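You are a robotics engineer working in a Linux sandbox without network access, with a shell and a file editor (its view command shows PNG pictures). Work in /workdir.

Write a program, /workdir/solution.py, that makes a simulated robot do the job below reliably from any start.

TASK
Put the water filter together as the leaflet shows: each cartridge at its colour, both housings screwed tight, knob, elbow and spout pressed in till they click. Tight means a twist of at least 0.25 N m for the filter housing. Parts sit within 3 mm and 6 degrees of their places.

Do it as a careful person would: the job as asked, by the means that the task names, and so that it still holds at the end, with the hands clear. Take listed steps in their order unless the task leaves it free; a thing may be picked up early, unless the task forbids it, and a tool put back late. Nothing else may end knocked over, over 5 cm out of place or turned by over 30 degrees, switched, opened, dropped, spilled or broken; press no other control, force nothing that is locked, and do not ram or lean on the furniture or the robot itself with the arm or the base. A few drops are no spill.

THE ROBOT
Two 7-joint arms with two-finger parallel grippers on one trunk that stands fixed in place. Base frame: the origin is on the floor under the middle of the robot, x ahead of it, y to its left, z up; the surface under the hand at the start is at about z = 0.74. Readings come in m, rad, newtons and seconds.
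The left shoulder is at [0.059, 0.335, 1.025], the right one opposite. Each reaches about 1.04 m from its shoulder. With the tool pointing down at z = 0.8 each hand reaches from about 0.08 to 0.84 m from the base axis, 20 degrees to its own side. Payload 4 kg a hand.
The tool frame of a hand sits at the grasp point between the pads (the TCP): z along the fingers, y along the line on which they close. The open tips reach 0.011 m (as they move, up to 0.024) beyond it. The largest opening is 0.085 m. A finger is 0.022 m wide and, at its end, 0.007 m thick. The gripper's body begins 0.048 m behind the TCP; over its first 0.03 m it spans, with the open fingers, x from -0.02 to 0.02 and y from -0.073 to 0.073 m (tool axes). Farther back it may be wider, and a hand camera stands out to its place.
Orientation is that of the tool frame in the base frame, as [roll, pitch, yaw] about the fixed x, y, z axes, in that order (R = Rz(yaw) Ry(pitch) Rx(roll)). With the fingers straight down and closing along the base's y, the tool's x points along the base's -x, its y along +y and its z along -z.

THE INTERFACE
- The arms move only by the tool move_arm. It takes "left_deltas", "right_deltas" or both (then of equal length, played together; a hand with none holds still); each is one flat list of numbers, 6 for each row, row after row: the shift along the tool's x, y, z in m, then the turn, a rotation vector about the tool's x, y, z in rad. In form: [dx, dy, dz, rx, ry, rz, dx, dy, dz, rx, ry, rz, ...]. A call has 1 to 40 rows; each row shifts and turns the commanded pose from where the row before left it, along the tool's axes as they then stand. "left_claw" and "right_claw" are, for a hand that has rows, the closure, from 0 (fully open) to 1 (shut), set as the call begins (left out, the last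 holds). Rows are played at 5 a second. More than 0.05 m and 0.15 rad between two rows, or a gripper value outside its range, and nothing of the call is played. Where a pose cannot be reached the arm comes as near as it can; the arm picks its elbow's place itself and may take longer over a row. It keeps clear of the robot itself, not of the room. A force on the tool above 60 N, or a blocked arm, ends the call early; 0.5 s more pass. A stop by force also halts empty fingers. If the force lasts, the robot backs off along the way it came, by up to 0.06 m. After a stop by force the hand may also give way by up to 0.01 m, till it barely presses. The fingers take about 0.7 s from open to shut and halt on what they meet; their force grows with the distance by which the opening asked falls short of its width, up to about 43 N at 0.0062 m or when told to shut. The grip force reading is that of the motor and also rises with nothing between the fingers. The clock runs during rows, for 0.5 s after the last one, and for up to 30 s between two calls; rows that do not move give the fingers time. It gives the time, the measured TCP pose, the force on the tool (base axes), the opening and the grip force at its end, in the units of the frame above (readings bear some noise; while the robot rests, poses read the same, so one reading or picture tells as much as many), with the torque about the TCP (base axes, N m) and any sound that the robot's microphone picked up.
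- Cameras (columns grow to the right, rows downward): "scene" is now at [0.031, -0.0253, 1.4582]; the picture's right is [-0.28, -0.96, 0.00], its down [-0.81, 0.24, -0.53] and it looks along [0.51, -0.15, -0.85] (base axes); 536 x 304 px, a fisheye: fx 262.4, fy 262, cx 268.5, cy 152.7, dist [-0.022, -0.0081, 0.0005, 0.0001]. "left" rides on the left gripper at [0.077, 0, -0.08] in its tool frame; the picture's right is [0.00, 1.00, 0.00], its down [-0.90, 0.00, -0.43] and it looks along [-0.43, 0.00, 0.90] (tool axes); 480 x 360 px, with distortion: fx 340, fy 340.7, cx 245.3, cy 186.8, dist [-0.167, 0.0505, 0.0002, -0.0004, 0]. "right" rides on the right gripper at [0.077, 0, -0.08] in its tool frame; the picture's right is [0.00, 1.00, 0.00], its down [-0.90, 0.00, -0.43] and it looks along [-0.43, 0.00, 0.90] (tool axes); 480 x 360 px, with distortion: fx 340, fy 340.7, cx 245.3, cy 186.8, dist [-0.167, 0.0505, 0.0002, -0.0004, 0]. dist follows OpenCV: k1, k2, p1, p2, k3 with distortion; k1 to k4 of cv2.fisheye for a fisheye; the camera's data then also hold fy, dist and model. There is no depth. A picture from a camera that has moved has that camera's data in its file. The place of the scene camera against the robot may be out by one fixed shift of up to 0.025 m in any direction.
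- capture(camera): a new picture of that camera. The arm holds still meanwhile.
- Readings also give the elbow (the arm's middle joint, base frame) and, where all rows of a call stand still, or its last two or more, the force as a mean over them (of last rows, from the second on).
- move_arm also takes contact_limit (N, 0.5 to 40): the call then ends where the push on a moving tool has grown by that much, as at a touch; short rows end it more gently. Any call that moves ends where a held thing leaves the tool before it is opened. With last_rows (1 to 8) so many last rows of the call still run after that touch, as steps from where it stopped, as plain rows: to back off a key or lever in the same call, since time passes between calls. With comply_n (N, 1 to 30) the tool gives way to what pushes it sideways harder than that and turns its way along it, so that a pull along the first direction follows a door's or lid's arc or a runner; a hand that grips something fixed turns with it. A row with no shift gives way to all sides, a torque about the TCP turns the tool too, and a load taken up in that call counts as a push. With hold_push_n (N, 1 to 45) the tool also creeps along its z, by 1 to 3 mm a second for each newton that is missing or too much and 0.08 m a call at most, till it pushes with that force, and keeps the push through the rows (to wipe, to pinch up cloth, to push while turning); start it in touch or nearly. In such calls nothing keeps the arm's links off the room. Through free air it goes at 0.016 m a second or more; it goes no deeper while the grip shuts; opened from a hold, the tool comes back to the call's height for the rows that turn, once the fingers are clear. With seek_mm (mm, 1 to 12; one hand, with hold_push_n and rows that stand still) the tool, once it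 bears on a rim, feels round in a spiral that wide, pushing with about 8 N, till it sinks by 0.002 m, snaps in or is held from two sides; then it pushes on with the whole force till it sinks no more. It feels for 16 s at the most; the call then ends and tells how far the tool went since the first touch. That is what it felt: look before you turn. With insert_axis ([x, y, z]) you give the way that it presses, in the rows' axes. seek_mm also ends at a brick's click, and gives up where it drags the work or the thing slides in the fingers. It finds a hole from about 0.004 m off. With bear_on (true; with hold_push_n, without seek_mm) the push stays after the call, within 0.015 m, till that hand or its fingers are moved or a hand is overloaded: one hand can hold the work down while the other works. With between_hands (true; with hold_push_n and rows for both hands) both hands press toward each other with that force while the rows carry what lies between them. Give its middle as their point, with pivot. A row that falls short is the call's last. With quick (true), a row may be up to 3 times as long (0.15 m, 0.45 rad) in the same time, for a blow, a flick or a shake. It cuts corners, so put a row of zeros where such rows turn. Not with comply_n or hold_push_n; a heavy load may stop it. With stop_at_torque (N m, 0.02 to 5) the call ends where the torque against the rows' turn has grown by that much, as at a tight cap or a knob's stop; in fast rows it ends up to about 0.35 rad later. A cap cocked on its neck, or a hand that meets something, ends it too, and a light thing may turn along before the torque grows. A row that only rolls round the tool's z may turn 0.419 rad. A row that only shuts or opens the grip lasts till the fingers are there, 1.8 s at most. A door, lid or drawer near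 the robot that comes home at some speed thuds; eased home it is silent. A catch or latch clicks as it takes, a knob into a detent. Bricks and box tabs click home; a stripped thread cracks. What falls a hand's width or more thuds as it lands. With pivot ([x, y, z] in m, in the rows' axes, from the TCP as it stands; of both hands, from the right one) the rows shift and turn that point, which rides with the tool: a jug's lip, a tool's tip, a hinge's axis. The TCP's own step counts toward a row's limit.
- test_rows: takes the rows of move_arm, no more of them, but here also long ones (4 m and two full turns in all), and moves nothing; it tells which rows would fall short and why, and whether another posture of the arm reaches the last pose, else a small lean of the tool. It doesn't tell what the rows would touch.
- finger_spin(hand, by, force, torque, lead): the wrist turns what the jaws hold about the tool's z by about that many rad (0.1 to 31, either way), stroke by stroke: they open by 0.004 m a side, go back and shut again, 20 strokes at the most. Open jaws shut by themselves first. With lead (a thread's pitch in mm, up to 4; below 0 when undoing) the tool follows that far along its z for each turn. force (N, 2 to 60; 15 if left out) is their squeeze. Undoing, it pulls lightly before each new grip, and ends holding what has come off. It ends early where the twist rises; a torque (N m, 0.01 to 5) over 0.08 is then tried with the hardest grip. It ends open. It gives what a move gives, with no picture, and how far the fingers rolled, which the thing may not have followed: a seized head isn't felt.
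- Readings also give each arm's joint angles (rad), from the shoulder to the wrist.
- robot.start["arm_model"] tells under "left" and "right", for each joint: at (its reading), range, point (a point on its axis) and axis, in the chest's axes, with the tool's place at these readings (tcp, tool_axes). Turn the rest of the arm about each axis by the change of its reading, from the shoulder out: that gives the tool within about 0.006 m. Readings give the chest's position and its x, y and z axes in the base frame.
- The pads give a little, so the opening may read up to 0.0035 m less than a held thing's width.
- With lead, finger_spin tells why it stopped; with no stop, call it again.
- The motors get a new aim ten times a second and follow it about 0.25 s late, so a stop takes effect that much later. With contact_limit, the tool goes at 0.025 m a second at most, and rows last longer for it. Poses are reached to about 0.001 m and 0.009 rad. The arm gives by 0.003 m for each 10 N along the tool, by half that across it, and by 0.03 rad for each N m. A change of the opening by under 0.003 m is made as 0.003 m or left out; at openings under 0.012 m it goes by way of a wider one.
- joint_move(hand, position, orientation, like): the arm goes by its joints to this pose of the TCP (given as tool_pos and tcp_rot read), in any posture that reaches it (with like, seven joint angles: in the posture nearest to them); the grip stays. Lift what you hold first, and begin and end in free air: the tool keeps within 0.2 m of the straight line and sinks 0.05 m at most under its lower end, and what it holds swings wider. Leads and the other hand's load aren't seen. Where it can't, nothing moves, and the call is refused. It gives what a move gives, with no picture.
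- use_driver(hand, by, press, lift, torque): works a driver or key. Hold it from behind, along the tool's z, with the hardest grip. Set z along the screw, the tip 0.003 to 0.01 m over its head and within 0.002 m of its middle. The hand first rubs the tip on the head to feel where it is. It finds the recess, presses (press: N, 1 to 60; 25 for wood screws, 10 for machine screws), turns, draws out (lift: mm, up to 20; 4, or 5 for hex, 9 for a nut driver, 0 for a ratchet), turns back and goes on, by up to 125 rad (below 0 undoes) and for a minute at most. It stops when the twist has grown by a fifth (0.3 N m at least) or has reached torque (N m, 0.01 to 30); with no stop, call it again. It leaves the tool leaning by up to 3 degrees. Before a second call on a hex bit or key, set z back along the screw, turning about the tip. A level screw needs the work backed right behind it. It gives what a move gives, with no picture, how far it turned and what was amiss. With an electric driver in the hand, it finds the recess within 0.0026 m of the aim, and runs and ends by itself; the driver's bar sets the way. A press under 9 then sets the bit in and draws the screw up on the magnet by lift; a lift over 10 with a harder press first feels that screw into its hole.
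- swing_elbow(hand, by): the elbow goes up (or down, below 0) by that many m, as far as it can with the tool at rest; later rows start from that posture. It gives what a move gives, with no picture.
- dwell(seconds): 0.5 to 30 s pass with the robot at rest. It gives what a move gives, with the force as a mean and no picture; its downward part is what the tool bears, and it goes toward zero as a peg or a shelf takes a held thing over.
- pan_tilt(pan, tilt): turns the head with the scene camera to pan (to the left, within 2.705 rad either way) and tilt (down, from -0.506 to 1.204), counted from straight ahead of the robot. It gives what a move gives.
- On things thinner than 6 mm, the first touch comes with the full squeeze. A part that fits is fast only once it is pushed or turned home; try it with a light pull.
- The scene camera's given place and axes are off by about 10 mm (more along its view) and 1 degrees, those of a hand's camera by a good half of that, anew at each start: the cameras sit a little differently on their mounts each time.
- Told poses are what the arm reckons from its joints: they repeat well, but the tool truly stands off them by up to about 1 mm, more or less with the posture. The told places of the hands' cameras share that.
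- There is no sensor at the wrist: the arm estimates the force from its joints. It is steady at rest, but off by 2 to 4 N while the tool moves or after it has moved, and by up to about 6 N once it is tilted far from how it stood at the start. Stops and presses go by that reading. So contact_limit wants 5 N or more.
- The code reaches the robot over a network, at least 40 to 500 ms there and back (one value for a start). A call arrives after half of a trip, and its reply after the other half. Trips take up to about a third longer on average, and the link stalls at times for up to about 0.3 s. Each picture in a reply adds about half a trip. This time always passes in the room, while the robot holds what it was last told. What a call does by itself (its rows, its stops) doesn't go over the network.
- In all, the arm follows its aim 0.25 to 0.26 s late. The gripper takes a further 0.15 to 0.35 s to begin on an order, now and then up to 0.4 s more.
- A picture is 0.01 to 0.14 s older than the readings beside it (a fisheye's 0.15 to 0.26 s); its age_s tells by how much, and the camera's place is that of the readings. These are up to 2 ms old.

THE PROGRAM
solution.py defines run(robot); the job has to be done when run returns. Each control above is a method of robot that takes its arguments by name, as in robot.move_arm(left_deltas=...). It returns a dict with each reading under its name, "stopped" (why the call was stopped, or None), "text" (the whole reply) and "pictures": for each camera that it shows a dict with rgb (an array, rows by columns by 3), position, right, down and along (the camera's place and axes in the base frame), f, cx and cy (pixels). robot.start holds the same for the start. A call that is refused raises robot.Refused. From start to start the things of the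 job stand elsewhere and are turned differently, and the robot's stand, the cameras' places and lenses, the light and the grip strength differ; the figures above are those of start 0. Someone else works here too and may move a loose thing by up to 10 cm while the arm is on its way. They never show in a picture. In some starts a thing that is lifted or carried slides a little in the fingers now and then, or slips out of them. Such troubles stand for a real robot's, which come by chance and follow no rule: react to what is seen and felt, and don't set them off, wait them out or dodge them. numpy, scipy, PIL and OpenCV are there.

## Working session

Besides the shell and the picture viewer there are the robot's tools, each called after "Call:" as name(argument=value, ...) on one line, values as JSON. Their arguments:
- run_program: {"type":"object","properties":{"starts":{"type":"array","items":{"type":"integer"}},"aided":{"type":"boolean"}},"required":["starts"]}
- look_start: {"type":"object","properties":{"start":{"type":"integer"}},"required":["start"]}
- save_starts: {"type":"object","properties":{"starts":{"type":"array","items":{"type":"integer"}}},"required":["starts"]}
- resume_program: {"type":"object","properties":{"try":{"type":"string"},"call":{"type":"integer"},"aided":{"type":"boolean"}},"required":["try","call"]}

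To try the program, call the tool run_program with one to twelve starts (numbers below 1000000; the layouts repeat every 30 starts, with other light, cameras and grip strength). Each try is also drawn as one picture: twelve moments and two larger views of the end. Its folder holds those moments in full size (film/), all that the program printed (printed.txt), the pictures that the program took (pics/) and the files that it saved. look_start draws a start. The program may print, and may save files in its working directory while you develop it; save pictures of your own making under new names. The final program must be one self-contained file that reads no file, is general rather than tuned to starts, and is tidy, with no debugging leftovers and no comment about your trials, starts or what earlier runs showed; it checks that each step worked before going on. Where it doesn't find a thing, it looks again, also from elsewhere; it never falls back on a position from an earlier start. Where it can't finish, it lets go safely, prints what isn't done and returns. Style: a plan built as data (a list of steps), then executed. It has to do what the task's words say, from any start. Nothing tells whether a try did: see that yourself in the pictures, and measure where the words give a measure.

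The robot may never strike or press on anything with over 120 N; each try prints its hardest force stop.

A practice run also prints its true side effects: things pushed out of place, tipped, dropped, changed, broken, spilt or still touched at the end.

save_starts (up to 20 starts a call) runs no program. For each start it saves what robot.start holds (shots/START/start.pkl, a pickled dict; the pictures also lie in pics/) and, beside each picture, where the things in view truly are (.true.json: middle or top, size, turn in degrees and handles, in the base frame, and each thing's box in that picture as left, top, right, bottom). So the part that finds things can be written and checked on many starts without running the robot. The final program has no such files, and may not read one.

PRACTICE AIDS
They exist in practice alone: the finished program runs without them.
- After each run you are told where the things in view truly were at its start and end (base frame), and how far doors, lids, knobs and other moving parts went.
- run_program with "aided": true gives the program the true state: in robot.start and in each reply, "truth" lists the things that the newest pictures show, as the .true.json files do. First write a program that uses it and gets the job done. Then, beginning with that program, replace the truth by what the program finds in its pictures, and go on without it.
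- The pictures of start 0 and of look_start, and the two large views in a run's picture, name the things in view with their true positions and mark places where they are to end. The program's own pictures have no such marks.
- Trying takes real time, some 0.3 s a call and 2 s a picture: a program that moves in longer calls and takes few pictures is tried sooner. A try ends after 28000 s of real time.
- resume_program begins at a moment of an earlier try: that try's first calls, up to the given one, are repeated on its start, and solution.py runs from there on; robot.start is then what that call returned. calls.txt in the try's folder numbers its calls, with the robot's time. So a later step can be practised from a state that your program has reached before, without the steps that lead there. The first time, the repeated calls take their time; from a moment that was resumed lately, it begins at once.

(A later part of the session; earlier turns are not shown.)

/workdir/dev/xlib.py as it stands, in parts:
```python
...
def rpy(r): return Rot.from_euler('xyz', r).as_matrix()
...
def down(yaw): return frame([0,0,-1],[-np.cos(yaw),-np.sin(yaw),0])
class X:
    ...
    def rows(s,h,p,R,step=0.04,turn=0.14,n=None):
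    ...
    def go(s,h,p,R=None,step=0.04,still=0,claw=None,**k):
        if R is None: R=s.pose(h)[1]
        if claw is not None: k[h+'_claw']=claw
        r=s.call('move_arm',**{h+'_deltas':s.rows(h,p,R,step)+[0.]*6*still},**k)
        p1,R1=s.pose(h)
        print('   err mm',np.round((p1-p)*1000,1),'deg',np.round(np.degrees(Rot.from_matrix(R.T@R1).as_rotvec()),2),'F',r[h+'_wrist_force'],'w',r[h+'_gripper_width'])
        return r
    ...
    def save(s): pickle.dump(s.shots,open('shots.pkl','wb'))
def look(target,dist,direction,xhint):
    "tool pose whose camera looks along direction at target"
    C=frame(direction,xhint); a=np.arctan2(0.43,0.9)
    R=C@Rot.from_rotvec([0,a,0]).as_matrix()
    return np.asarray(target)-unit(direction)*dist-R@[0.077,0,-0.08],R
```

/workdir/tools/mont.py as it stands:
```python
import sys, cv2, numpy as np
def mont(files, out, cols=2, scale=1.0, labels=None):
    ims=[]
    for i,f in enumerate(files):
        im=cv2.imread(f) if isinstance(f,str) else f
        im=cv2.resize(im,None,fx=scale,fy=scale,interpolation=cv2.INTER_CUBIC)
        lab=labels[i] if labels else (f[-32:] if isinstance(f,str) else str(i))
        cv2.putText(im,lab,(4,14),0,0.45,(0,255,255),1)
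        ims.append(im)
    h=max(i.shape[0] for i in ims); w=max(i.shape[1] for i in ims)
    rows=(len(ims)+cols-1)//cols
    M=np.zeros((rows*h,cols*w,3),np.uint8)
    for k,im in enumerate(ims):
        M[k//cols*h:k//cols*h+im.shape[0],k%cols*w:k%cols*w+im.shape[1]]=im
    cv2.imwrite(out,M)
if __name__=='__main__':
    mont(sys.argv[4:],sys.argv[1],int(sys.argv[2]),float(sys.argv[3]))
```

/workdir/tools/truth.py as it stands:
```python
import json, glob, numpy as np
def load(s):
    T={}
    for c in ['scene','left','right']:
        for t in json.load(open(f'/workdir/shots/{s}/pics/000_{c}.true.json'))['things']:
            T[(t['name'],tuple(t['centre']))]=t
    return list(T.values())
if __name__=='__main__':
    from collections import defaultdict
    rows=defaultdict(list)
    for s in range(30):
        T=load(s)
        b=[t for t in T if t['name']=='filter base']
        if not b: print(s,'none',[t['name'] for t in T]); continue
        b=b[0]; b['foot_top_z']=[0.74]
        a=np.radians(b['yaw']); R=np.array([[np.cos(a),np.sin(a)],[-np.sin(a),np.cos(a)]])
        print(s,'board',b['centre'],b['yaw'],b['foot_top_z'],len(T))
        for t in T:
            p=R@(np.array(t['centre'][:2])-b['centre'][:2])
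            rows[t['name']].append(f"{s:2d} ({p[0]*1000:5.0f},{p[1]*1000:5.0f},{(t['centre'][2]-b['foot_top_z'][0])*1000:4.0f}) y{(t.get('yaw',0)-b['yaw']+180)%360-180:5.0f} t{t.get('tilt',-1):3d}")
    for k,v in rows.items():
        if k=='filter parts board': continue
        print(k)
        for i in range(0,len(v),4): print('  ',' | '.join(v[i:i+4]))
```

Call:
run_program(starts=[0,3,28], aided=true)

```text
start 0: the program ran to its end; ended at 194 s after 112 calls; force stops 0; side effects: none; picture: runs/005_start0/film.png
truly, at the start (base frame, m): sealing ring middle [0.551, 0.265, 0.761], turned -90.0 degrees; pleated cartridge middle [0.636, 0.18, 0.798], turned -90.0 degrees; centring ring middle [0.715, 0.182, 0.756], turned -145.0 degrees; sealing ring middle [0.551, 0.18, 0.761], turned -90.0 degrees; resin cartridge middle [0.7, 0.266, 0.798], turned 177.0 degrees; centring ring middle [0.47, 0.261, 0.744], turned 160.0 degrees; filter housing middle [0.765, -0.171, 0.777], turned 170.0 degrees; filter housing middle [0.736, -0.255, 0.777], turned -123.0 degrees; swan neck spout middle [0.626, -0.2, 0.817], turned -90.0 degrees; inlet elbow middle [0.571, -0.169, 0.76], turned 39.0 degrees; valve knob middle [0.489, -0.262, 0.756], turned -42.0 degrees; filter base middle [0.661, 0.01, 0.784], turned -90.0 degrees; filter parts board middle [0.641, 0.01, 0.754], turned -90.0 degrees
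truly, at the end (base frame, m): sealing ring middle [0.551, 0.265, 0.761], turned -90.0 degrees; pleated cartridge middle [0.636, 0.18, 0.798], turned -90.0 degrees; centring ring middle [0.715, 0.182, 0.756], turned -145.0 degrees; sealing ring middle [0.551, 0.18, 0.761], turned -90.0 degrees; resin cartridge middle [0.7, 0.266, 0.798], turned 177.0 degrees; centring ring middle [0.47, 0.261, 0.744], turned 160.0 degrees; filter housing middle [0.765, -0.171, 0.777], turned 170.0 degrees; filter housing middle [0.736, -0.255, 0.777], turned -123.0 degrees; swan neck spout middle [0.626, -0.201, 0.816], turned -90.0 degrees; inlet elbow middle [0.571, -0.169, 0.76], turned 39.0 degrees; valve knob middle [0.489, -0.262, 0.756], turned -42.0 degrees; teal t-shirt middle [0.756, 0.478, 0.776], its own corners (two of the hem, then the upper outer ends) [[0.761, 0.399, 0.745], [0.753, 0.471, 0.745], [0.855, 0.528, 0.745], [0.68, 0.424, 0.745]], the middle of its top edge [0.779, 0.562, 0.749], 21% lying open
 -0.03 -0.08] F [0.7, 1.4, -1.3] w 0.0852
>> capture {'camera': 'right'} real 0.6 t None stopped None ['right']
[0.154, 0.695, 0.279, 1.248, -0.447, 1.138, -1.864] [0.3291, -0.2939, 1.3471]
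right [200, 40, 70] [ 0.515 -0.19   0.877] every row is in reach
>> move_arm {} real 5.6 t 167.4 stopped None []
   err mm [ 3.8 -0.2 -0. ] deg [-1.22 -0.8   1.61] F [2.0, 2.0, -2.2] w 0.0852
>> capture {'camera': 'right'} real 0.9 t None stopped None ['right']
[0.644, 1.267, -0.141, 2.532, -0.827, -2.047, -0.389] [0.3841, -0.0929, 1.1522]
right [200, 0, 70] [ 0.514 -0.19   0.788] every row is in reach
>> move_arm {} real 2.2 t 170.8 stopped stopped in row 4 (right hand): the arm was blocked (hand on something outside); the commanded pose is now the measured one []
   err mm [ 1.7  0.7 59.9] deg [ -0.45 -11.97   0.42] F [3.0, 0.9, -2.3] w 0.0852
>> capture {'camera': 'right'} real 0.7 t None stopped None ['right']
[0.894, 1.559, 0.124, 2.339, -1.091, -2.049, -0.74] [0.3281, -0.0048, 1.029]
right [60, 0, 50] [ 0.56  -0.05   0.789] every row is in reach
>> move_arm {} real 1.9 t 173.9 stopped stopped in row 3 (right hand): the arm was blocked; the commanded pose is now the measured one []
   err mm [ -32.4 -103.5   55.3] deg [-0.21  2.87  0.33] F [2.8, 0.4, -3.6] w 0.0852
>> capture {'camera': 'right'} real 0.7 t None stopped None ['right']
[1.035, 1.506, 0.204, 2.264, -1.103, -1.852, -0.663] [0.2791, 0.028, 1.0499]
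right [90, 0, 50] [ 0.588 -0.08   0.792] every row is in reach
>> move_arm {} real 2.4 t 176.7 stopped None []
   err mm [-0.2 -0.2 -0.3] deg [ 0.09 -0.11  0.03] F [1.2, 1.9, -2.6] w 0.0852
>> capture {'camera': 'right'} real 1.6 t None stopped None ['right']
[1.049, 1.356, 0.241, 2.058, -0.929, -1.45, -0.354] [0.27, 0.0241, 1.113]
right [200, -110, 20] [ 0.46  -0.19   0.764] right hand would fall short: row 4, 5 (row 4: the arm would meet the robot's body; short by 0.02 m and 0.017 rad; no clear posture reaches the last pose from here; it does with the tool turned by [0.0, 0.192, -0.192] rad about the base axes)
>> move_arm {} real 3.5 t 180.3 stopped None []
   err mm [-0.1  0.7  0.3] deg [-0.06 -0.11  0.02] F [1.1, 3.1, -2.8] w 0.0852
refused it found no way there; nothing moved
>> move_arm {} real 1.4 t 182.5 stopped None []
   err mm [-1.   0.1  0.4] deg [ 0.06 -0.11  0.02] F [2.1, 1.1, -2.7] w 0.0852
>> joint_move {'hand': 'right', 'position': [0.45, -0.5, 1.1], 'orientation': [3.141592653589793, 0.0, 3.141592653589793]} real 8.6 t 194.1 stopped None []

start 3: the program ran to its end; ended at 121 s after 82 calls; force stops 0; side effects: none; picture: runs/005_start3/film.png
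truly, at the start (base frame, m): sealing ring middle [0.749, -0.315, 0.761], turned 90.0 degrees; pleated cartridge middle [0.64, -0.257, 0.798], turned 2.0 degrees; centring ring middle [0.533, -0.264, 0.756], turned -25.0 degrees; sealing ring middle [0.749, -0.23, 0.761], turned 90.0 degrees; resin cartridge middle [0.68, -0.397, 0.781], turned 165.0 degrees; centring ring middle [0.867, -0.191, 0.744], turned 99.0 degrees; filter housing middle [0.574, 0.115, 0.808], turned 90.0 degrees; filter housing middle [0.574, 0.2, 0.808], turned 90.0 degrees; swan neck spout middle [0.674, 0.15, 0.817], turned 90.0 degrees; inlet elbow middle [0.791, 0.16, 0.755], turned 82.0 degrees; valve knob middle [0.763, 0.221, 0.762], turned -154.0 degrees; teal t-shirt middle [0.543, -0.529, 0.776], its own corners (two of the hem, then the upper outer ends) [[0.539, -0.45, 0.745], [0.547, -0.522, 0.745], [0.444, -0.578, 0.745], [0.62, -0.474, 0.745]], the middle of its top edge [0.519, -0.613, 0.749], 21% lying open; ironing tray middle [0.534, -0.526, 0.755], turned 180.0 degrees; water filter leaflet middle [0.394, -0.06, 0.873], turned 90.0 degrees; filter base middle [0.639, -0.06, 0.784], turned 90.0 degrees; filter parts board middle [0.659, -0.06, 0.754], turned 90.0 degrees
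truly, at the end (base frame, m): sealing ring middle [0.749, -0.315, 0.761], turned 90.0 degrees; pleated cartridge middle [0.64, -0.257, 0.798], turned 2.0 degrees; centring ring middle [0.533, -0.264, 0.756], turned -25.0 degrees; sealing ring middle [0.749, -0.23, 0.761], turned 90.0 degrees; resin cartridge middle [0.68, -0.397, 0.781], turned 165.0 degrees; centring ring middle [0.867, -0.191, 0.744], turned 99.0 degrees; filter housing middle [0.574, 0.115, 0.808], turned 90.0 degrees; filter housing middle [0.574, 0.2, 0.808], turned 90.0 degrees; swan neck spout middle [0.674, 0.15, 0.817], turned 90.0 degrees; inlet elbow middle [0.791, 0.16, 0.755], turned 82.0 degrees; valve knob middle [0.763, 0.221, 0.762], turned -154.0 degrees; teal t-shirt middle [0.543, -0.529, 0.776], its own corners (two of the hem, then the upper outer ends) [[0.539, -0.45, 0.745], [0.547, -0.522, 0.745], [0.444, -0.578, 0.745], [0.62, -0.474, 0.745]], the middle of its top edge [0.519, -0.613, 0.749], 21% lying open; ironing tray middle [0.534, -0.526, 0.755], turned 180.0 degrees
1.81] [0.3451, -0.2387, 1.321]
right [-60, 0, 45] [ 0.52  -0.163  0.937] every row is in reach
>> move_arm {} real 2.2 t 91.3 stopped None []
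   err mm [-0.2  0.4  0.3] deg [ 0.31 -0.12 -0.03] F [-0.4, 0.0, -1.6] w 0.0851
>> capture {'camera': 'right'} real 0.7 t None stopped None ['right']
[-0.023, 0.344, -0.476, 1.979, 0.419, 0.454, 2.752] [0.199, -0.339, 1.422]
right [-200, -100, 20] [ 0.74  -0.26   0.958] right hand would fall short: row 6, 7 (row 6: joint 4, 6, 7 at its end (1 is at the shoulder); short by 0.006 m and 0.017 rad; no clear posture reaches the last pose from here; it does with the tool turned by [0.349, -0.367, -0.105] rad about the base axes)
>> move_arm {} real 1.2 t 93.3 stopped None []
   err mm [-0.1 -0.2 -0.1] deg [0. 0. 0.] F [-2.2, -1.5, -0.4] w 0.0851
refused it found no way there; nothing moved
right [-200, -100, 20] [ 0.698 -0.332  0.939] right hand would fall short: row 6, 7, 8 (row 6: joint 7 at its end (1 is at the shoulder); short by 0.029 m and 0.07 rad; another posture of the arm reaches the last pose)
>> move_arm {} real 0.6 t 94.3 stopped None []
   err mm [ 0.3 -0.1 -0.5] deg [ 0.    0.06 -0.  ] F [-2.2, -1.5, -0.5] w 0.0851
>> joint_move {'hand': 'right', 'position': [0.6975158008327492, -0.33185274066898474, 1.1], 'orientation': [-3.141592653589793, 0.16515292556937977, -2.0943951023931957]} real 10.1 t 109.8 stopped None []
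>> move_arm {} real 1.8 t 111.8 stopped None []
   err mm [0.2 0.1 0.3] deg [-0.03 -0.16  0.03] F [-0.9, -1.3, -2.4] w 0.0851
>> capture {'camera': 'right'} real 0.5 t None stopped None ['right']
[-0.094, 0.819, -0.04, 0.97, -0.126, 1.283, -1.995] [0.3651, -0.3641, 1.312]
right [-200, 40, 50] [ 0.548 -0.26   0.981] every row is in reach
>> move_arm {} real 2.2 t 114.8 stopped None []
   err mm [ 0.1 -0.3 -0.3] deg [ 0.15 -0.14 -0.09] F [-0.2, -0.1, -0.9] w 0.0851
>> capture {'camera': 'right'} real 0.4 t None stopped None ['right']
[0.459, 0.518, 0.518, 1.433, -0.258, 1.265, -3.058] [0.2522, -0.2418, 1.389]
right [-200, 40, 50] [ 0.559 -0.328  0.939] every row is in reach
>> move_arm {} real 1.7 t 117.6 stopped None []
   err mm [-0.6  0.1  0.1] deg [-0.06  0.08 -0.13] F [0.4, 0.0, -0.7] w 0.0851
>> capture {'camera': 'right'} real 0.7 t None stopped None ['right']
[-0.012, 0.48, 0.194, 1.628, -0.391, 0.991, -1.703] [0.2559, -0.3381, 1.3969]
>> joint_move {'hand': 'right', 'position': [0.45, -0.5, 1.1], 'orientation': [3.141592653589793, 0.0, 3.141592653589793]} real 2.5 t 120.7 stopped None []

start 28: the program ran to its end; ended at 189 s after 114 calls; force stops 1, the hardest at 60 N; side effects: none; picture: runs/005_start28/film.png
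truly, at the start (base frame, m): sealing ring middle [0.551, 0.265, 0.761], turned -90.0 degrees; pleated cartridge middle [0.617, 0.189, 0.798], turned 10.0 degrees; centring ring middle [0.723, 0.299, 0.756], turned -6.0 degrees; sealing ring middle [0.551, 0.18, 0.761], turned -90.0 degrees; resin cartridge middle [0.694, 0.224, 0.798], turned 51.0 degrees; centring ring middle [0.534, -0.032, 0.756], turned -178.0 degrees; filter housing middle [0.726, -0.165, 0.808], turned -90.0 degrees; filter housing middle [0.762, -0.248, 0.777], turned 128.0 degrees; swan neck spout middle [0.626, -0.2, 0.817], turned -90.0 degrees; inlet elbow middle [0.526, -0.227, 0.76], turned 30.0 degrees; valve knob middle [0.482, -0.275, 0.75], turned 34.0 degrees; filter base middle [0.661, 0.01, 0.784], turned -90.0 degrees; filter parts board middle [0.641, 0.01, 0.754], turned -90.0 degrees; teal t-shirt middle [0.756, 0.478, 0.776], its own corners (two of the hem, then the upper outer ends) [[0.761, 0.399, 0.745], [0.753, 0.471, 0.745], [0.855, 0.528, 0.745], [0.68, 0.424, 0.745]], the middle of its top edge [0.779, 0.562, 0.749], 21% lying open
truly, at the end (base frame, m): sealing ring middle [0.551, 0.265, 0.761], turned -90.0 degrees; pleated cartridge middle [0.617, 0.189, 0.798], turned 10.0 degrees; centring ring middle [0.723, 0.299, 0.756], turned -6.0 degrees; sealing ring middle [0.551, 0.18, 0.761], turned -90.0 degrees; resin cartridge middle [0.694, 0.224, 0.798], turned 51.0 degrees; centring ring middle [0.534, -0.032, 0.756], turned -178.0 degrees; filter housing middle [0.726, -0.165, 0.808], turned -90.0 degrees; filter housing middle [0.762, -0.248, 0.777], turned 128.0 degrees; swan neck spout middle [0.626, -0.201, 0.817], turned -90.0 degrees; inlet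 elbow middle [0.526, -0.227, 0.76], turned 30.0 degrees; valve knob middle [0.482, -0.275, 0.75], turned 34.0 degrees; teal t-shirt middle [0.756, 0.478, 0.776], its own corners (two of the hem, then the upper outer ends) [[0.761, 0.399, 0.745], [0.753, 0.471, 0.745], [0.855, 0.528, 0.745], [0.68, 0.424, 0.745]], the middle of its top edge [0.779, 0.562, 0.749], 21% lying open
 rad; another posture of the arm reaches the last pose)
>> move_arm {} real 1.4 t 158.1 stopped None []
   err mm [ 0.4 -0.5  0.3] deg [-0.    0.11 -0.  ] F [-0.1, 0.3, -1.4] w 0.0853
refused it found no way there; nothing moved
right [200, 0, 70] [ 0.514 -0.19   0.788] right hand would fall short: row 19 (row 19: the arm would meet the robot's body; short by 0.017 m and 0.122 rad; another posture of the arm reaches the last pose)
>> move_arm {} real 0.7 t 159.8 stopped None []
   err mm [-0.1 -0.4  0.1] deg [ 0.   -0.11  0.  ] F [-0.2, -0.1, -0.5] w 0.0853
refused it found no way there; nothing moved
right [60, 0, 50] [ 0.56  -0.05   0.789] right hand would fall short: row 17 (row 17: the arm would meet the robot's body; short by 0.021 m and 0.14 rad; another posture of the arm reaches the last pose)
>> move_arm {} real 0.7 t 161.5 stopped None []
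   err mm [0.  0.1 0.2] deg [0. 0. 0.] F [-0.2, 0.0, -0.5] w 0.0853
>> joint_move {'hand': 'right', 'position': [0.5601183429904953, -0.05000000000000002, 1.1], 'orientation': [5.551115123125783e-15, -1.4741498645651272, 3.141592653589788]} real 6.2 t 170.1 stopped None []
>> move_arm {} real 1.9 t 172.4 stopped None []
   err mm [ 1.7  1.  78.3] deg [-0.24 -0.12 -0.46] F [-0.1, -5.2, 6.4] w 0.0853
>> capture {'camera': 'right'} real 0.7 t None stopped None ['right']
[0.696, 1.33, -0.335, 2.051, 2.344, 2.053, -3.061] [0.3771, -0.0731, 1.1272]
right [90, 0, 50] [ 0.588 -0.08   0.792] every row is in reach
>> move_arm {} real 2.4 t 175.1 stopped None []
   err mm [0.4 0.7 0.2] deg [-0.09 -0.22 -0.02] F [0.4, -3.5, 5.1] w 0.0853
>> capture {'camera': 'right'} real 1.3 t None stopped None ['right']
[0.578, 1.391, -0.328, 2.039, 2.466, 1.904, -3.056] [0.4101, -0.109, 1.1021]
right [200, -110, 20] [ 0.46  -0.19   0.764] right hand would fall short: row 1, 2, 3, 4, 5 (row 1: joint 6, 7 at its end (1 is at the shoulder); short by 0.006 m and 0.0 rad; no clear posture reaches the last pose from here; it does with the tool turned by [0.0, 0.192, -0.192] rad about the base axes)
>> move_arm {} real 2.2 t 178.4 stopped None []
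   err mm [-0.5 -0.5 -0.5] deg [-0.   -0.11 -0.03] F [1.4, -4.7, 3.3] w 0.0853
refused it found no way there; nothing moved
>> move_arm {} real 1.9 t 181.3 stopped None []
   err mm [ 0.7 -1.  -0.5] deg [0.06 0.11 0.04] F [0.7, -5.0, 2.9] w 0.0853
>> joint_move {'hand': 'right', 'position': [0.45, -0.5, 1.1], 'orientation': [3.141592653589793, 0.0, 3.141592653589793]} real 5.8 t 189.1 stopped None []
```

```bash
cd /workdir; ls runs
```

```text
002_start1
004_start0
005_start0
005_start28
005_start3
```

```bash
cd /workdir; grep -h "stopped stopped" runs/005_start*/printed.txt | cut -c1-250; P=runs/005_start0/pics; ls $P/*.png | xargs -n1 basename | tr '\n' ' '; python3 tools/mont.py v/a.png 4 1 $(ls $P/*_right.png | tail -n +2 | head -16)
```

```text
>> move_arm {} real 3.9 t 84.0 stopped stopped in row 20 (left hand): the arm was blocked (hand on something outside); the commanded pose is now the measured one []
>> move_arm {} real 2.2 t 170.8 stopped stopped in row 4 (right hand): the arm was blocked (hand on something outside); the commanded pose is now the measured one []
>> move_arm {} real 1.9 t 173.9 stopped stopped in row 3 (right hand): the arm was blocked; the commanded pose is now the measured one []
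>> move_arm {} real 5.2 t 82.0 stopped stopped in row 20 (left hand): the force on the tool passed its limit at 60 N (the readings are from after the stop); the commanded pose is now the measured one []
000_left.png 000_right.png 000_scene.png 005_scene.png 007_left.png 010_left.png 012_left.png 015_left.png 018_left.png 025_left.png 029_left.png 036_left.png 040_left.png 044_left.png 047_left.png 051_left.png 062_left.png 065_left.png 074_right.png 077_right.png 079_right.png 081_right.png 085_right.png 095_right.png 099_right.png 102_right.png 106_right.png 109_right.png 115_right.png 119_right.png 122_right.png 125_right.png 129_right.png 
```

View /workdir/v/a.png

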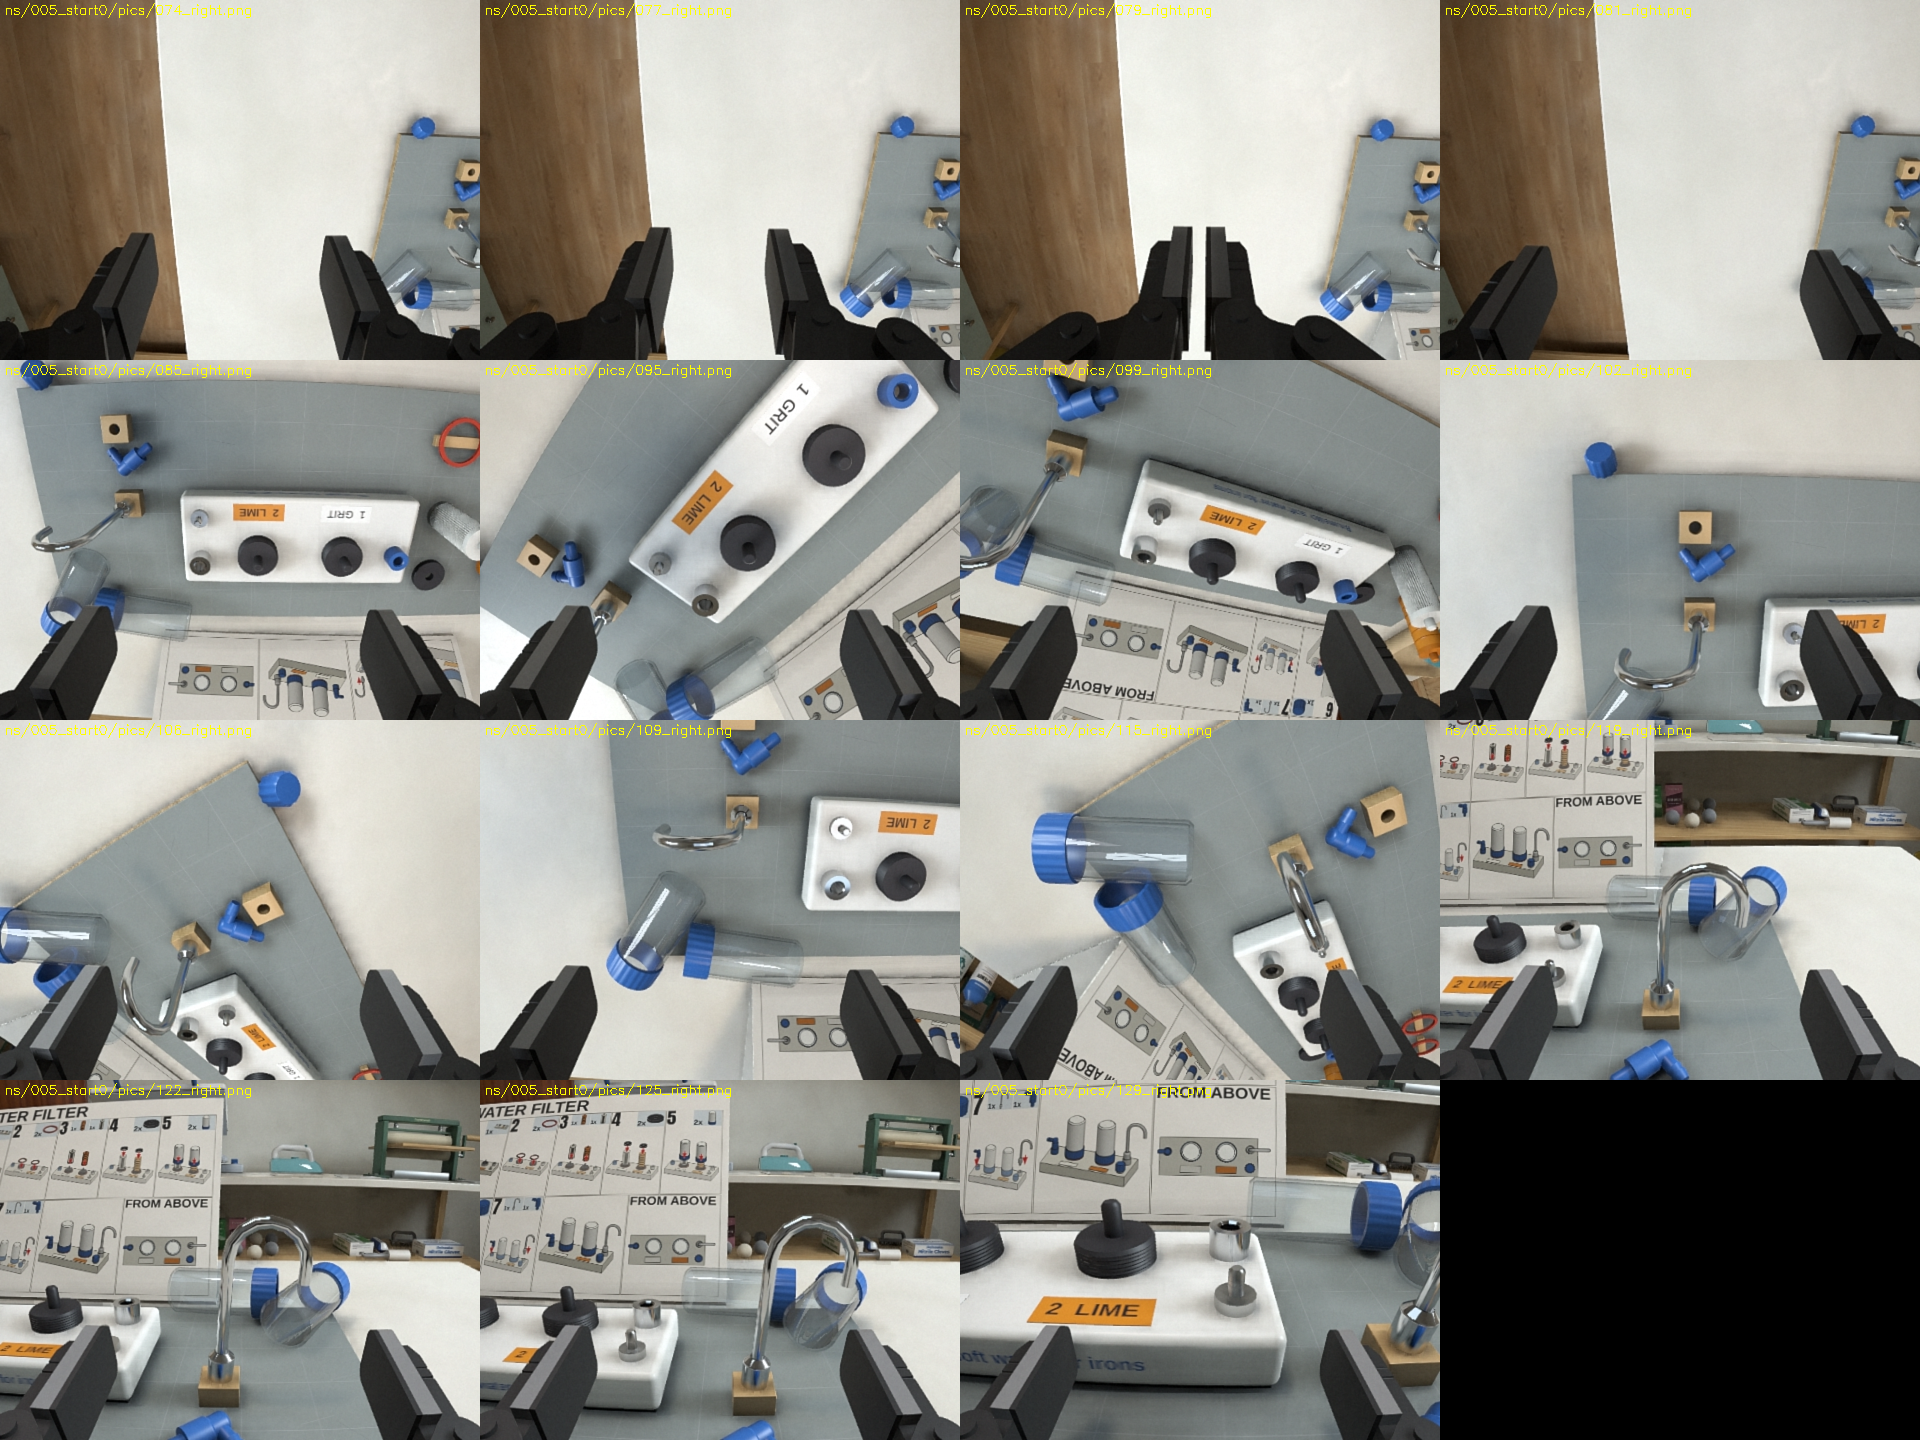

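```bash
cd /workdir; P=runs/005_start0/pics; python3 - <<'E'
import sys; sys.path.insert(0,'tools')
from mont import mont
import cv2,glob
P='runs/005_start0/pics/'
def c(f,x,y,w=160,h=120,P=P): return cv2.resize(cv2.imread(P+f+'.png')[y:y+h,x:x+w],(480,360),interpolation=cv2.INTER_CUBIC)
L=sorted(glob.glob('runs/005_start28/pics/*_left.png'))[-5:]+sorted(glob.glob('runs/005_start3/pics/*_right.png'))[-2:]+sorted(glob.glob('runs/005_start3/pics/*_left.png'))[-1:]
mont([c('129_right',90,100),c('129_right',200,130),c('106_right',190,140),c('125_right',200,240)]+L,'v/a.png',4,1)
E
```

```text
(no output)
```

View /workdir/v/a.png

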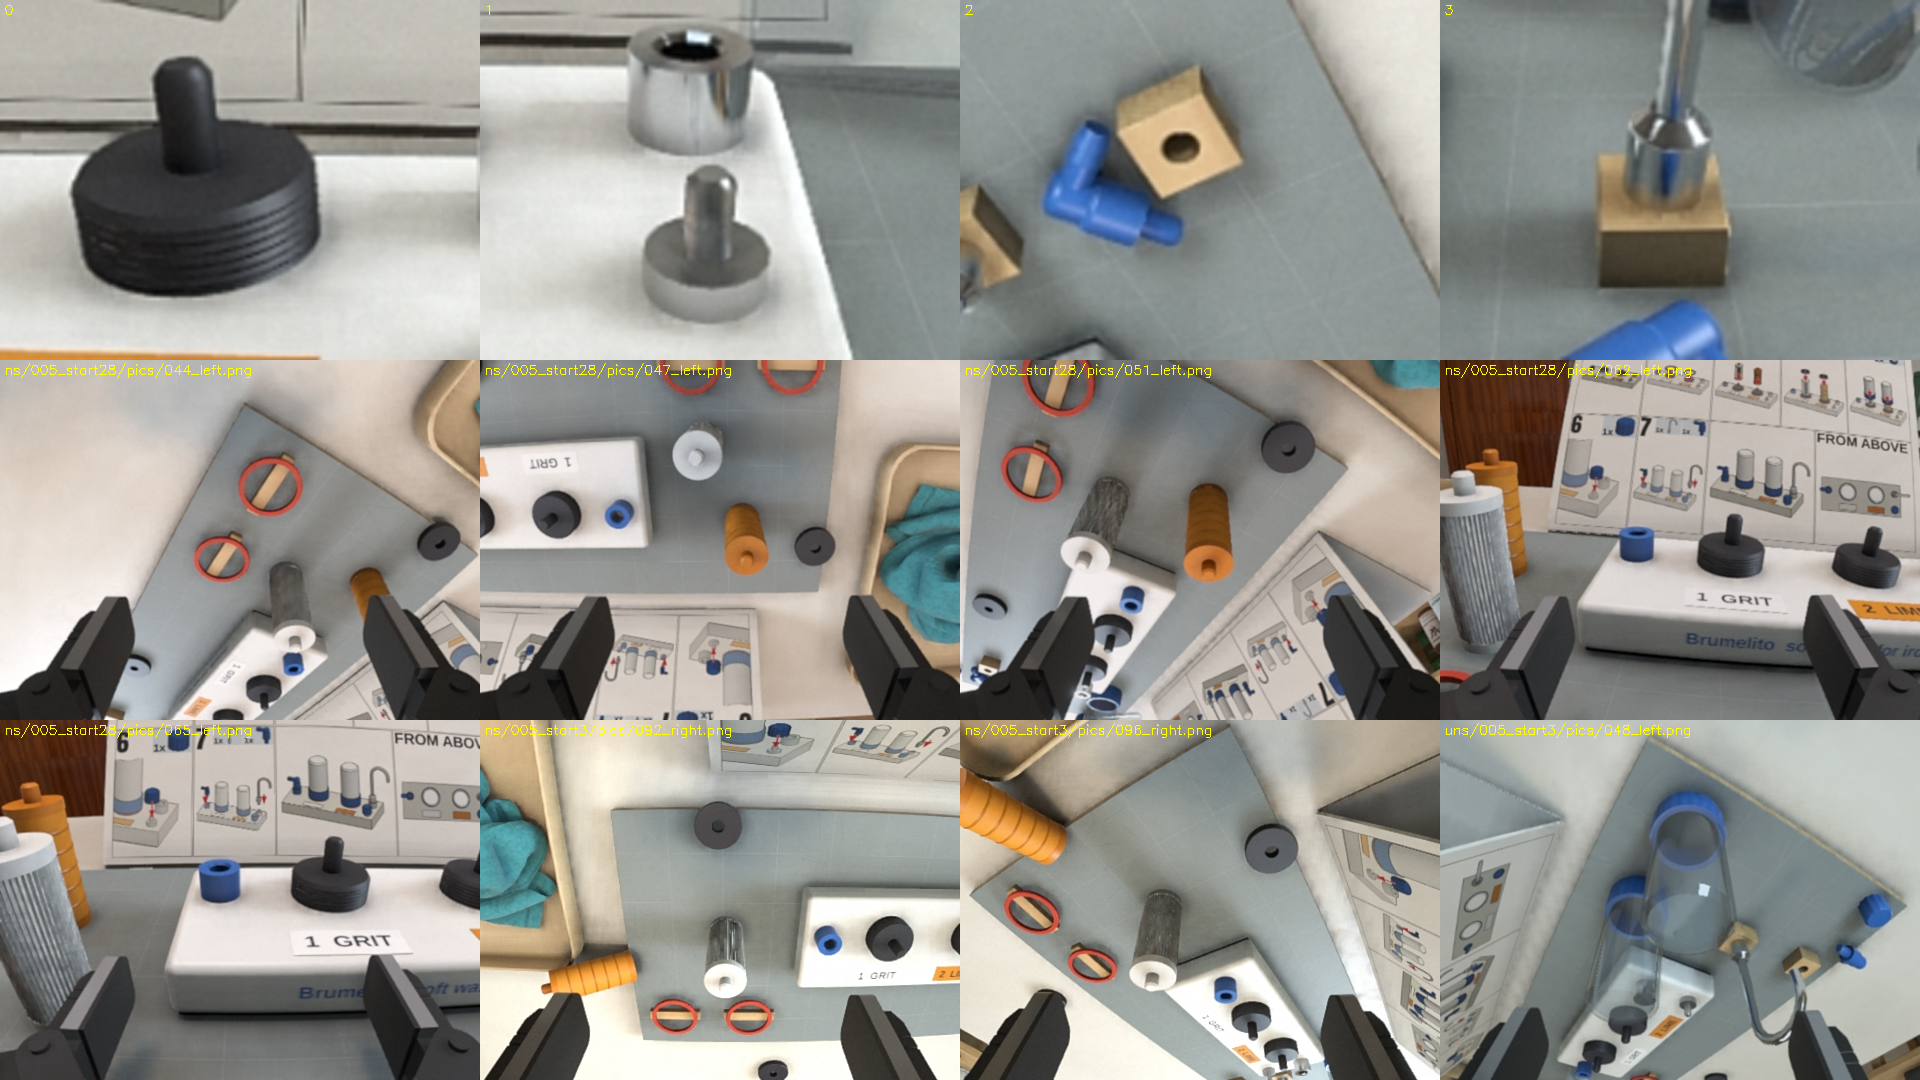

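```bash
cd /workdir; mkdir -p src
cat > src/10_geometry.py <<'E'
# ---------------------------------------------------------------- geometry

UP = np.array([0.0, 0.0, 1.0])


def unit(v):
    v = np.asarray(v, float)
    return v / np.maximum(np.linalg.norm(v, axis=-1, keepdims=True), 1e-12)


def rotation(vec):
    """Rotation matrices of rotation vectors, of any leading shape."""
    vec = np.asarray(vec, float)
    return Rotation.from_rotvec(vec.reshape(-1, 3)).as_matrix().reshape(vec.shape[:-1] + (3, 3))


def about(axis, angle):
    """Rotations about one axis, given as 0, 1 or 2."""
    return rotation(np.asarray(angle, float)[..., None] * np.eye(3)[axis])


def pose(R=None, p=(0.0, 0.0, 0.0)):
    R = np.eye(3) if R is None else np.asarray(R, float)
    p = np.asarray(p, float)
    T = np.zeros(np.broadcast_shapes(R.shape[:-2], p.shape[:-1]) + (4, 4))
    T[..., :3, :3], T[..., :3, 3], T[..., 3, 3] = R, p, 1.0
    return T


def inverse(T):
    R = np.swapaxes(T[..., :3, :3], -1, -2)
    return pose(R, -(R @ T[..., :3, 3:])[..., 0])


def apply(T, points):
    """Points (n, 3) carried by a pose or by a stack of poses."""
    return np.asarray(points, float) @ np.swapaxes(T[..., :3, :3], -1, -2) + T[..., None, :3, 3]


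def place(T, point):
    return T[..., :3, :3] @ np.asarray(point, float) + T[..., :3, 3]


def shifted(T, shift):
    """The pose moved along the base's axes."""
    return pose(T[..., :3, :3], T[..., :3, 3] + shift)


def backed(T, distance):
    """The pose drawn back along its own z."""
    return shifted(T, -distance * T[..., :3, 2])


def nudged(T, step, centre=(0.0, 0.0, 0.0)):
    """The pose after a shift and a turn (six numbers, own axes) about its own point centre."""
    step = np.asarray(step, float)
    R = rotation(step[..., 3:])
    return T @ pose(R, step[..., :3] + centre - R @ np.asarray(centre, float))


def difference(A, B, centre=(0.0, 0.0, 0.0)):
    """The step that nudges pose A to pose B."""
    D = inverse(A) @ B
    return np.r_[place(D, centre) - centre, Rotation.from_matrix(D[:3, :3]).as_rotvec()]


def frame(z, x=None):
    """Axes with this z, and with x as near to the given one as may be."""
    z = unit(z)
    x = np.eye(3)[np.argmin(np.abs(z), axis=-1)] if x is None else np.asarray(x, float)
    x = unit(x - z * np.sum(x * z, axis=-1, keepdims=True))
    return np.stack([x, np.cross(z, x), np.broadcast_to(z, x.shape)], axis=-1)


def angle_between(a, b):
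    return np.arccos(np.clip(np.sum(unit(a) * unit(b), axis=-1), -1.0, 1.0))


def wrapped(angle):
    return (angle + np.pi) % (2 * np.pi) - np.pi


def mm(*values):
    return np.array(values, float) / 1000.0


E
cat > src/40_arm.py <<'E'
# ---------------------------------------------------------------- the arms' kinematics

class Arm:
    """Kinematics of one arm: a ball shoulder, an elbow and a ball wrist, with small offsets."""

    def __init__(self, model, chest):
        self.low, self.high = np.array(model["range"]).T
        self.points, self.axes = apply(chest, model["point"]), unit(model["axis"]) @ chest[:3, :3].T
        x, _, z = model["tool_axes"]
        self.tool = chest @ pose(frame(z, x), model["tcp"])
        links = self.links(-np.array(model["at"]))
        self.points = np.array([place(T, p) for T, p in zip(links, self.points)])
        self.axes = np.array([T[:3, :3] @ a for T, a in zip(links, self.axes)])
        self.tool = links[-1] @ self.tool
        self.signs = np.sign(self.axes[np.arange(7), [2, 1, 2, 1, 2, 1, 2]])
        self.shoulder = np.r_[self.points[0, :2], self.points[1, 2]]
        self.upper, self.fore = np.diff(self.points[[1, 3, 5], 2])
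        self.hand = self.tool[2, 3] - self.points[5, 2]

    def links(self, q):
        """How each link is displaced from the model's posture at the joint angles q."""
        T, out = np.eye(4), []
        for i in range(7):
            R = rotation(q[..., i, None] * self.axes[i])
            T = T @ pose(R, self.points[i] - R @ self.points[i])
            out.append(T)
        return out

    def forward(self, q):
        """Tool pose, elbow and wrist at the joint angles q."""
        links = self.links(np.asarray(q, float))
        return links[6] @ self.tool, place(links[3], self.points[3]), place(links[5], self.points[5])

    def sketch(self, T, swivel=0.0):
        """Joint angles, elbow, wrist and spare reach for tool poses, the offsets left out."""
        wrist = T[..., :3, 3] - self.hand * T[..., :3, 2]
        line = wrist - self.shoulder
        span = np.linalg.norm(line, axis=-1)
        spare = self.upper + self.fore - span
        span = np.minimum(span, self.upper + self.fore - 1e-4)
        line = unit(line)
        across = unit(np.cross(UP, line))
        lift = np.cos(swivel) * np.cross(line, across) + np.sin(swivel) * across
        along = (self.upper ** 2 - self.fore ** 2 + span ** 2) / (2 * span)
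        height = np.sqrt(np.maximum(self.upper ** 2 - along ** 2, 1e-8))
        elbow = self.shoulder + along[..., None] * line + height[..., None] * lift
        bend = angle_between(elbow - self.shoulder, wrist - elbow)
        upper = frame(elbow - self.shoulder, wrist - elbow)
        rest = np.swapaxes(upper @ about(1, bend), -1, -2) @ T[..., :3, :3] @ self.tool[:3, :3].T
        q = np.stack([*self.ball(upper), bend, *self.ball(rest)], axis=-1) * self.signs
        return q, elbow, wrist, spare

    @staticmethod
    def ball(R):
        return (np.arctan2(R[..., 1, 2], R[..., 0, 2]), np.arccos(np.clip(R[..., 2, 2], -1, 1)),
                np.arctan2(R[..., 2, 1], -R[..., 2, 0]))

    @staticmethod
    def flipped(q, joint):
        """The same posture with the ball joint that begins at this joint turned the other way."""
        q = q.copy()
        q[..., [joint, joint + 2]] = wrapped(q[..., [joint, joint + 2]] + np.pi)
        q[..., joint + 1] *= -1
        return q

    def margin(self, q):
        """Distance to the nearest joint end, the elbow's stretch left out."""
        room = np.minimum(q - self.low, self.high - q)
        room[..., 3] = self.high[3] - q[..., 3]
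        return room.min(axis=-1)

    def solve(self, T, q):
        """The joint angles near q that reach the pose T, or None."""
        q = np.array(q, float)
        for _ in range(25):
            links = self.links(q)
            tool = links[6] @ self.tool
            error = np.r_[T[:3, 3] - tool[:3, 3],
                          0.3 * Rotation.from_matrix(T[:3, :3] @ tool[:3, :3].T).as_rotvec()]
            if np.abs(error).max() < 3e-4:
                return q
            axes = np.array([L[:3, :3] @ a for L, a in zip(links, self.axes)])
            levers = tool[:3, 3] - np.array([place(L, p) for L, p in zip(links, self.points)])
            J = np.vstack([np.cross(axes, levers).T, 0.3 * axes.T])
            step = J.T @ np.linalg.solve(J @ J.T + 1e-4 * np.eye(6), error)
            q = np.clip(q + step * min(1.0, 0.3 / np.abs(step).max()), self.low, self.high)
        return None


E
cat > src/00_head.py <<'E'
"""Assembles the water filter as its leaflet shows."""
import cv2
import numpy as np
from scipy.spatial.transform import Rotation

E
cat > dev/e3.py <<'E'
def run(robot):
    x=X(robot); S=robot.start
    log=open('log.txt','w')
    import builtins
    globals()['print']=lambda *a: builtins.print(*a,file=log,flush=True)
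    chest=pose(np.array(S['chest axes']).T,S['chest position'])
    A={h:Arm(S['arm_model'][h],chest) for h in ('left','right')}
    def jm(h,T,sw=0):
        q=A[h].solve(T,A[h].sketch(T,sw)[0]); q0=np.array(x.last[h+'_joint angles']); t0=x.last['t']
        try: x.jm(h,T[:3,3],T[:3,:3],like=[float(v) for v in q])
        except robot.Refused as e: print('refused',e); return
        q1=np.array(x.last[h+'_joint angles'])
        print('  dq',np.round(q1-q0,2),'dt',x.last['t']-t0,'off',np.round(q1-q,3),'err',np.round(1000*(x.pose(h)[0]-T[:3,3]),1),'fk',np.round(1000*(A[h].forward(q1)[0][:3,3]-x.pose(h)[0]),1))
    def shot(h): r=x.shot(h); r['state']=x.last
    jm('left',pose(down(0.6),[0.35,0.55,1.1])); jm('right',pose(down(-0.6),[0.35,-0.55,1.1]))
    jm('right',pose(down(-0.6),[0.35,-0.55,1.1]),0.5); jm('right',pose(down(-0.6),[0.35,-0.55,1.1]),0)
    # right looks at left
    p,R=look([0.5,0.15,1.14],0.33,[0,1,0],[0,0,1]); jm('right',pose(R,p))
    for yaw in (np.pi/2,np.pi):
        jm('left',pose(down(yaw),[0.5,0.15,1.05]))
        for c in (0,0.45,0.88):
            x.go('left',[0.5,0.15,1.05],claw=c,still=5); shot('right')
    jm('right',pose(down(-0.6),[0.35,-0.55,1.1]))
    # handover rehearsal: giver left, taker right
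    c=np.array([0.58,0,1.0]); n=unit([0,1,1]); a=unit([0,-1,1])
    G=pose(frame(-n,-a),c+n*0.018+a*0.015); K=pose(frame(-a,[-1,0,0]),c+a*(0.029+0.024))
    jm('left',G); x.go('left',G[:3,3],claw=0.8,still=4)
    jm('right',backed(K,0.08)); x.go('right',backed(K,0.08)[:3,3],claw=0.65,still=4); shot('right'); shot('left')
    for d in (0.04,0.02,0.01,0.003,0):
        print(robot.test_rows(right_deltas=x.rows('right',backed(K,d)[:3,3],K[:3,:3]))['text'])
        x.go('right',backed(K,d)[:3,3],K[:3,:3],contact_limit=10)
    x.go('right',K[:3,3],claw=0.87,still=4)
    shot('right'); shot('left'); x.shot('scene')
    x.go('left',G[:3,3],claw=0.6,still=4); x.go('left',backed(G,0.08)[:3,3])
    x.save()
E
cat src/00_head.py dev/xlib.py src/10_geometry.py src/40_arm.py dev/e3.py > solution.py
python3 - <<'E'
import pickle,numpy as np
exec(open('/workdir/solution.py').read())
S=pickle.load(open('/workdir/shots/0/start.pkl','rb'))
chest=pose(np.array(S['chest axes']).T,S['chest position'])
for h in ('left','right'):
    a=Arm(S['arm_model'][h],chest); print(np.round(a.points,4),np.round(a.axes,3).tolist(),np.round(a.tool,3).tolist(),a.upper,a.fore,a.hand)
    T=pose(rpy(S[h+'_tcp_rot']),S[h+'_tool_pos']); q=a.sketch(T)[0]; print(q.round(2),a.solve(T,q).round(2),a.forward(S[h+'_joint angles'])[0][:3,3]-T[:3,3])
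    c=np.array([0.58,0,1.0]); n=unit([0,1,1]); aa=unit([0,-1,1])
    print(a.sketch(pose(frame(-n,-aa),c) if h=='left' else pose(frame(-aa,[-1,0,0]),c))[0].round(2))
E
```

```text
[[0.0597 0.33   0.8964]
 [0.0596 0.3354 1.0248]
 [0.0596 0.3418 1.2352]
 [0.0596 0.3354 1.4455]
 [0.0596 0.3291 1.654 ]
 [0.0596 0.3289 1.7599]
 [0.0596 0.3287 1.9274]] [[0.0, 0.0, -1.0], [-0.001, 1.0, -0.0], [0.0, -0.0, 1.0], [-0.0, 1.0, -0.0], [0.0, -0.0, 1.0], [-0.001, 1.0, -0.0], [-0.0, -0.0, 1.0]] [[-1.0, 0.001, -0.0, 0.06], [-0.001, -1.0, -0.0, 0.329], [-0.0, -0.0, 1.0, 2.069], [0.0, 0.0, 0.0, 1.0]] 0.4207310787758778 0.3143604294017719 0.3094999485565151
[ 0.28  0.38 -0.    1.4  -0.    1.36  2.86] [ 0.28  0.38  0.    1.4  -0.    1.36  2.86] [-4.63385952e-04  2.78463132e-04 -7.93026566e-05]
[ 0.21  0.64 -0.    1.4  -0.89  1.1  -1.36]
[[ 0.0599 -0.33    0.8964]
 [ 0.0599 -0.3354  1.0248]
 [ 0.0599 -0.3417  1.2352]
 [ 0.06   -0.3354  1.4455]
 [ 0.0599 -0.329   1.6539]
 [ 0.0599 -0.3289  1.7599]
 [ 0.0599 -0.3286  1.9274]] [[0.0, 0.0, 1.0], [-0.0, 1.0, -0.0], [-0.0, 0.0, -1.0], [-0.001, 1.0, 0.0], [0.0, 0.0, -1.0], [-0.0, 1.0, 0.0], [0.0, 0.0, -1.0]] [[-1.0, 0.0, -0.0, 0.06], [-0.0, -1.0, -0.0, -0.329], [-0.0, -0.0, 1.0, 2.069], [0.0, 0.0, 0.0, 1.0]] 0.4207389648953139 0.3143192609481549 0.3095001409113243
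[ 0.28  0.4  -0.    1.49  0.    1.25  2.87] [ 0.28  0.4   0.    1.49 -0.    1.25  2.87] [-3.35205345e-04 -5.82680229e-08 -4.10217121e-04]
[ 0.21  0.64 -0.    1.4  -0.89  1.1  -2.93]
```

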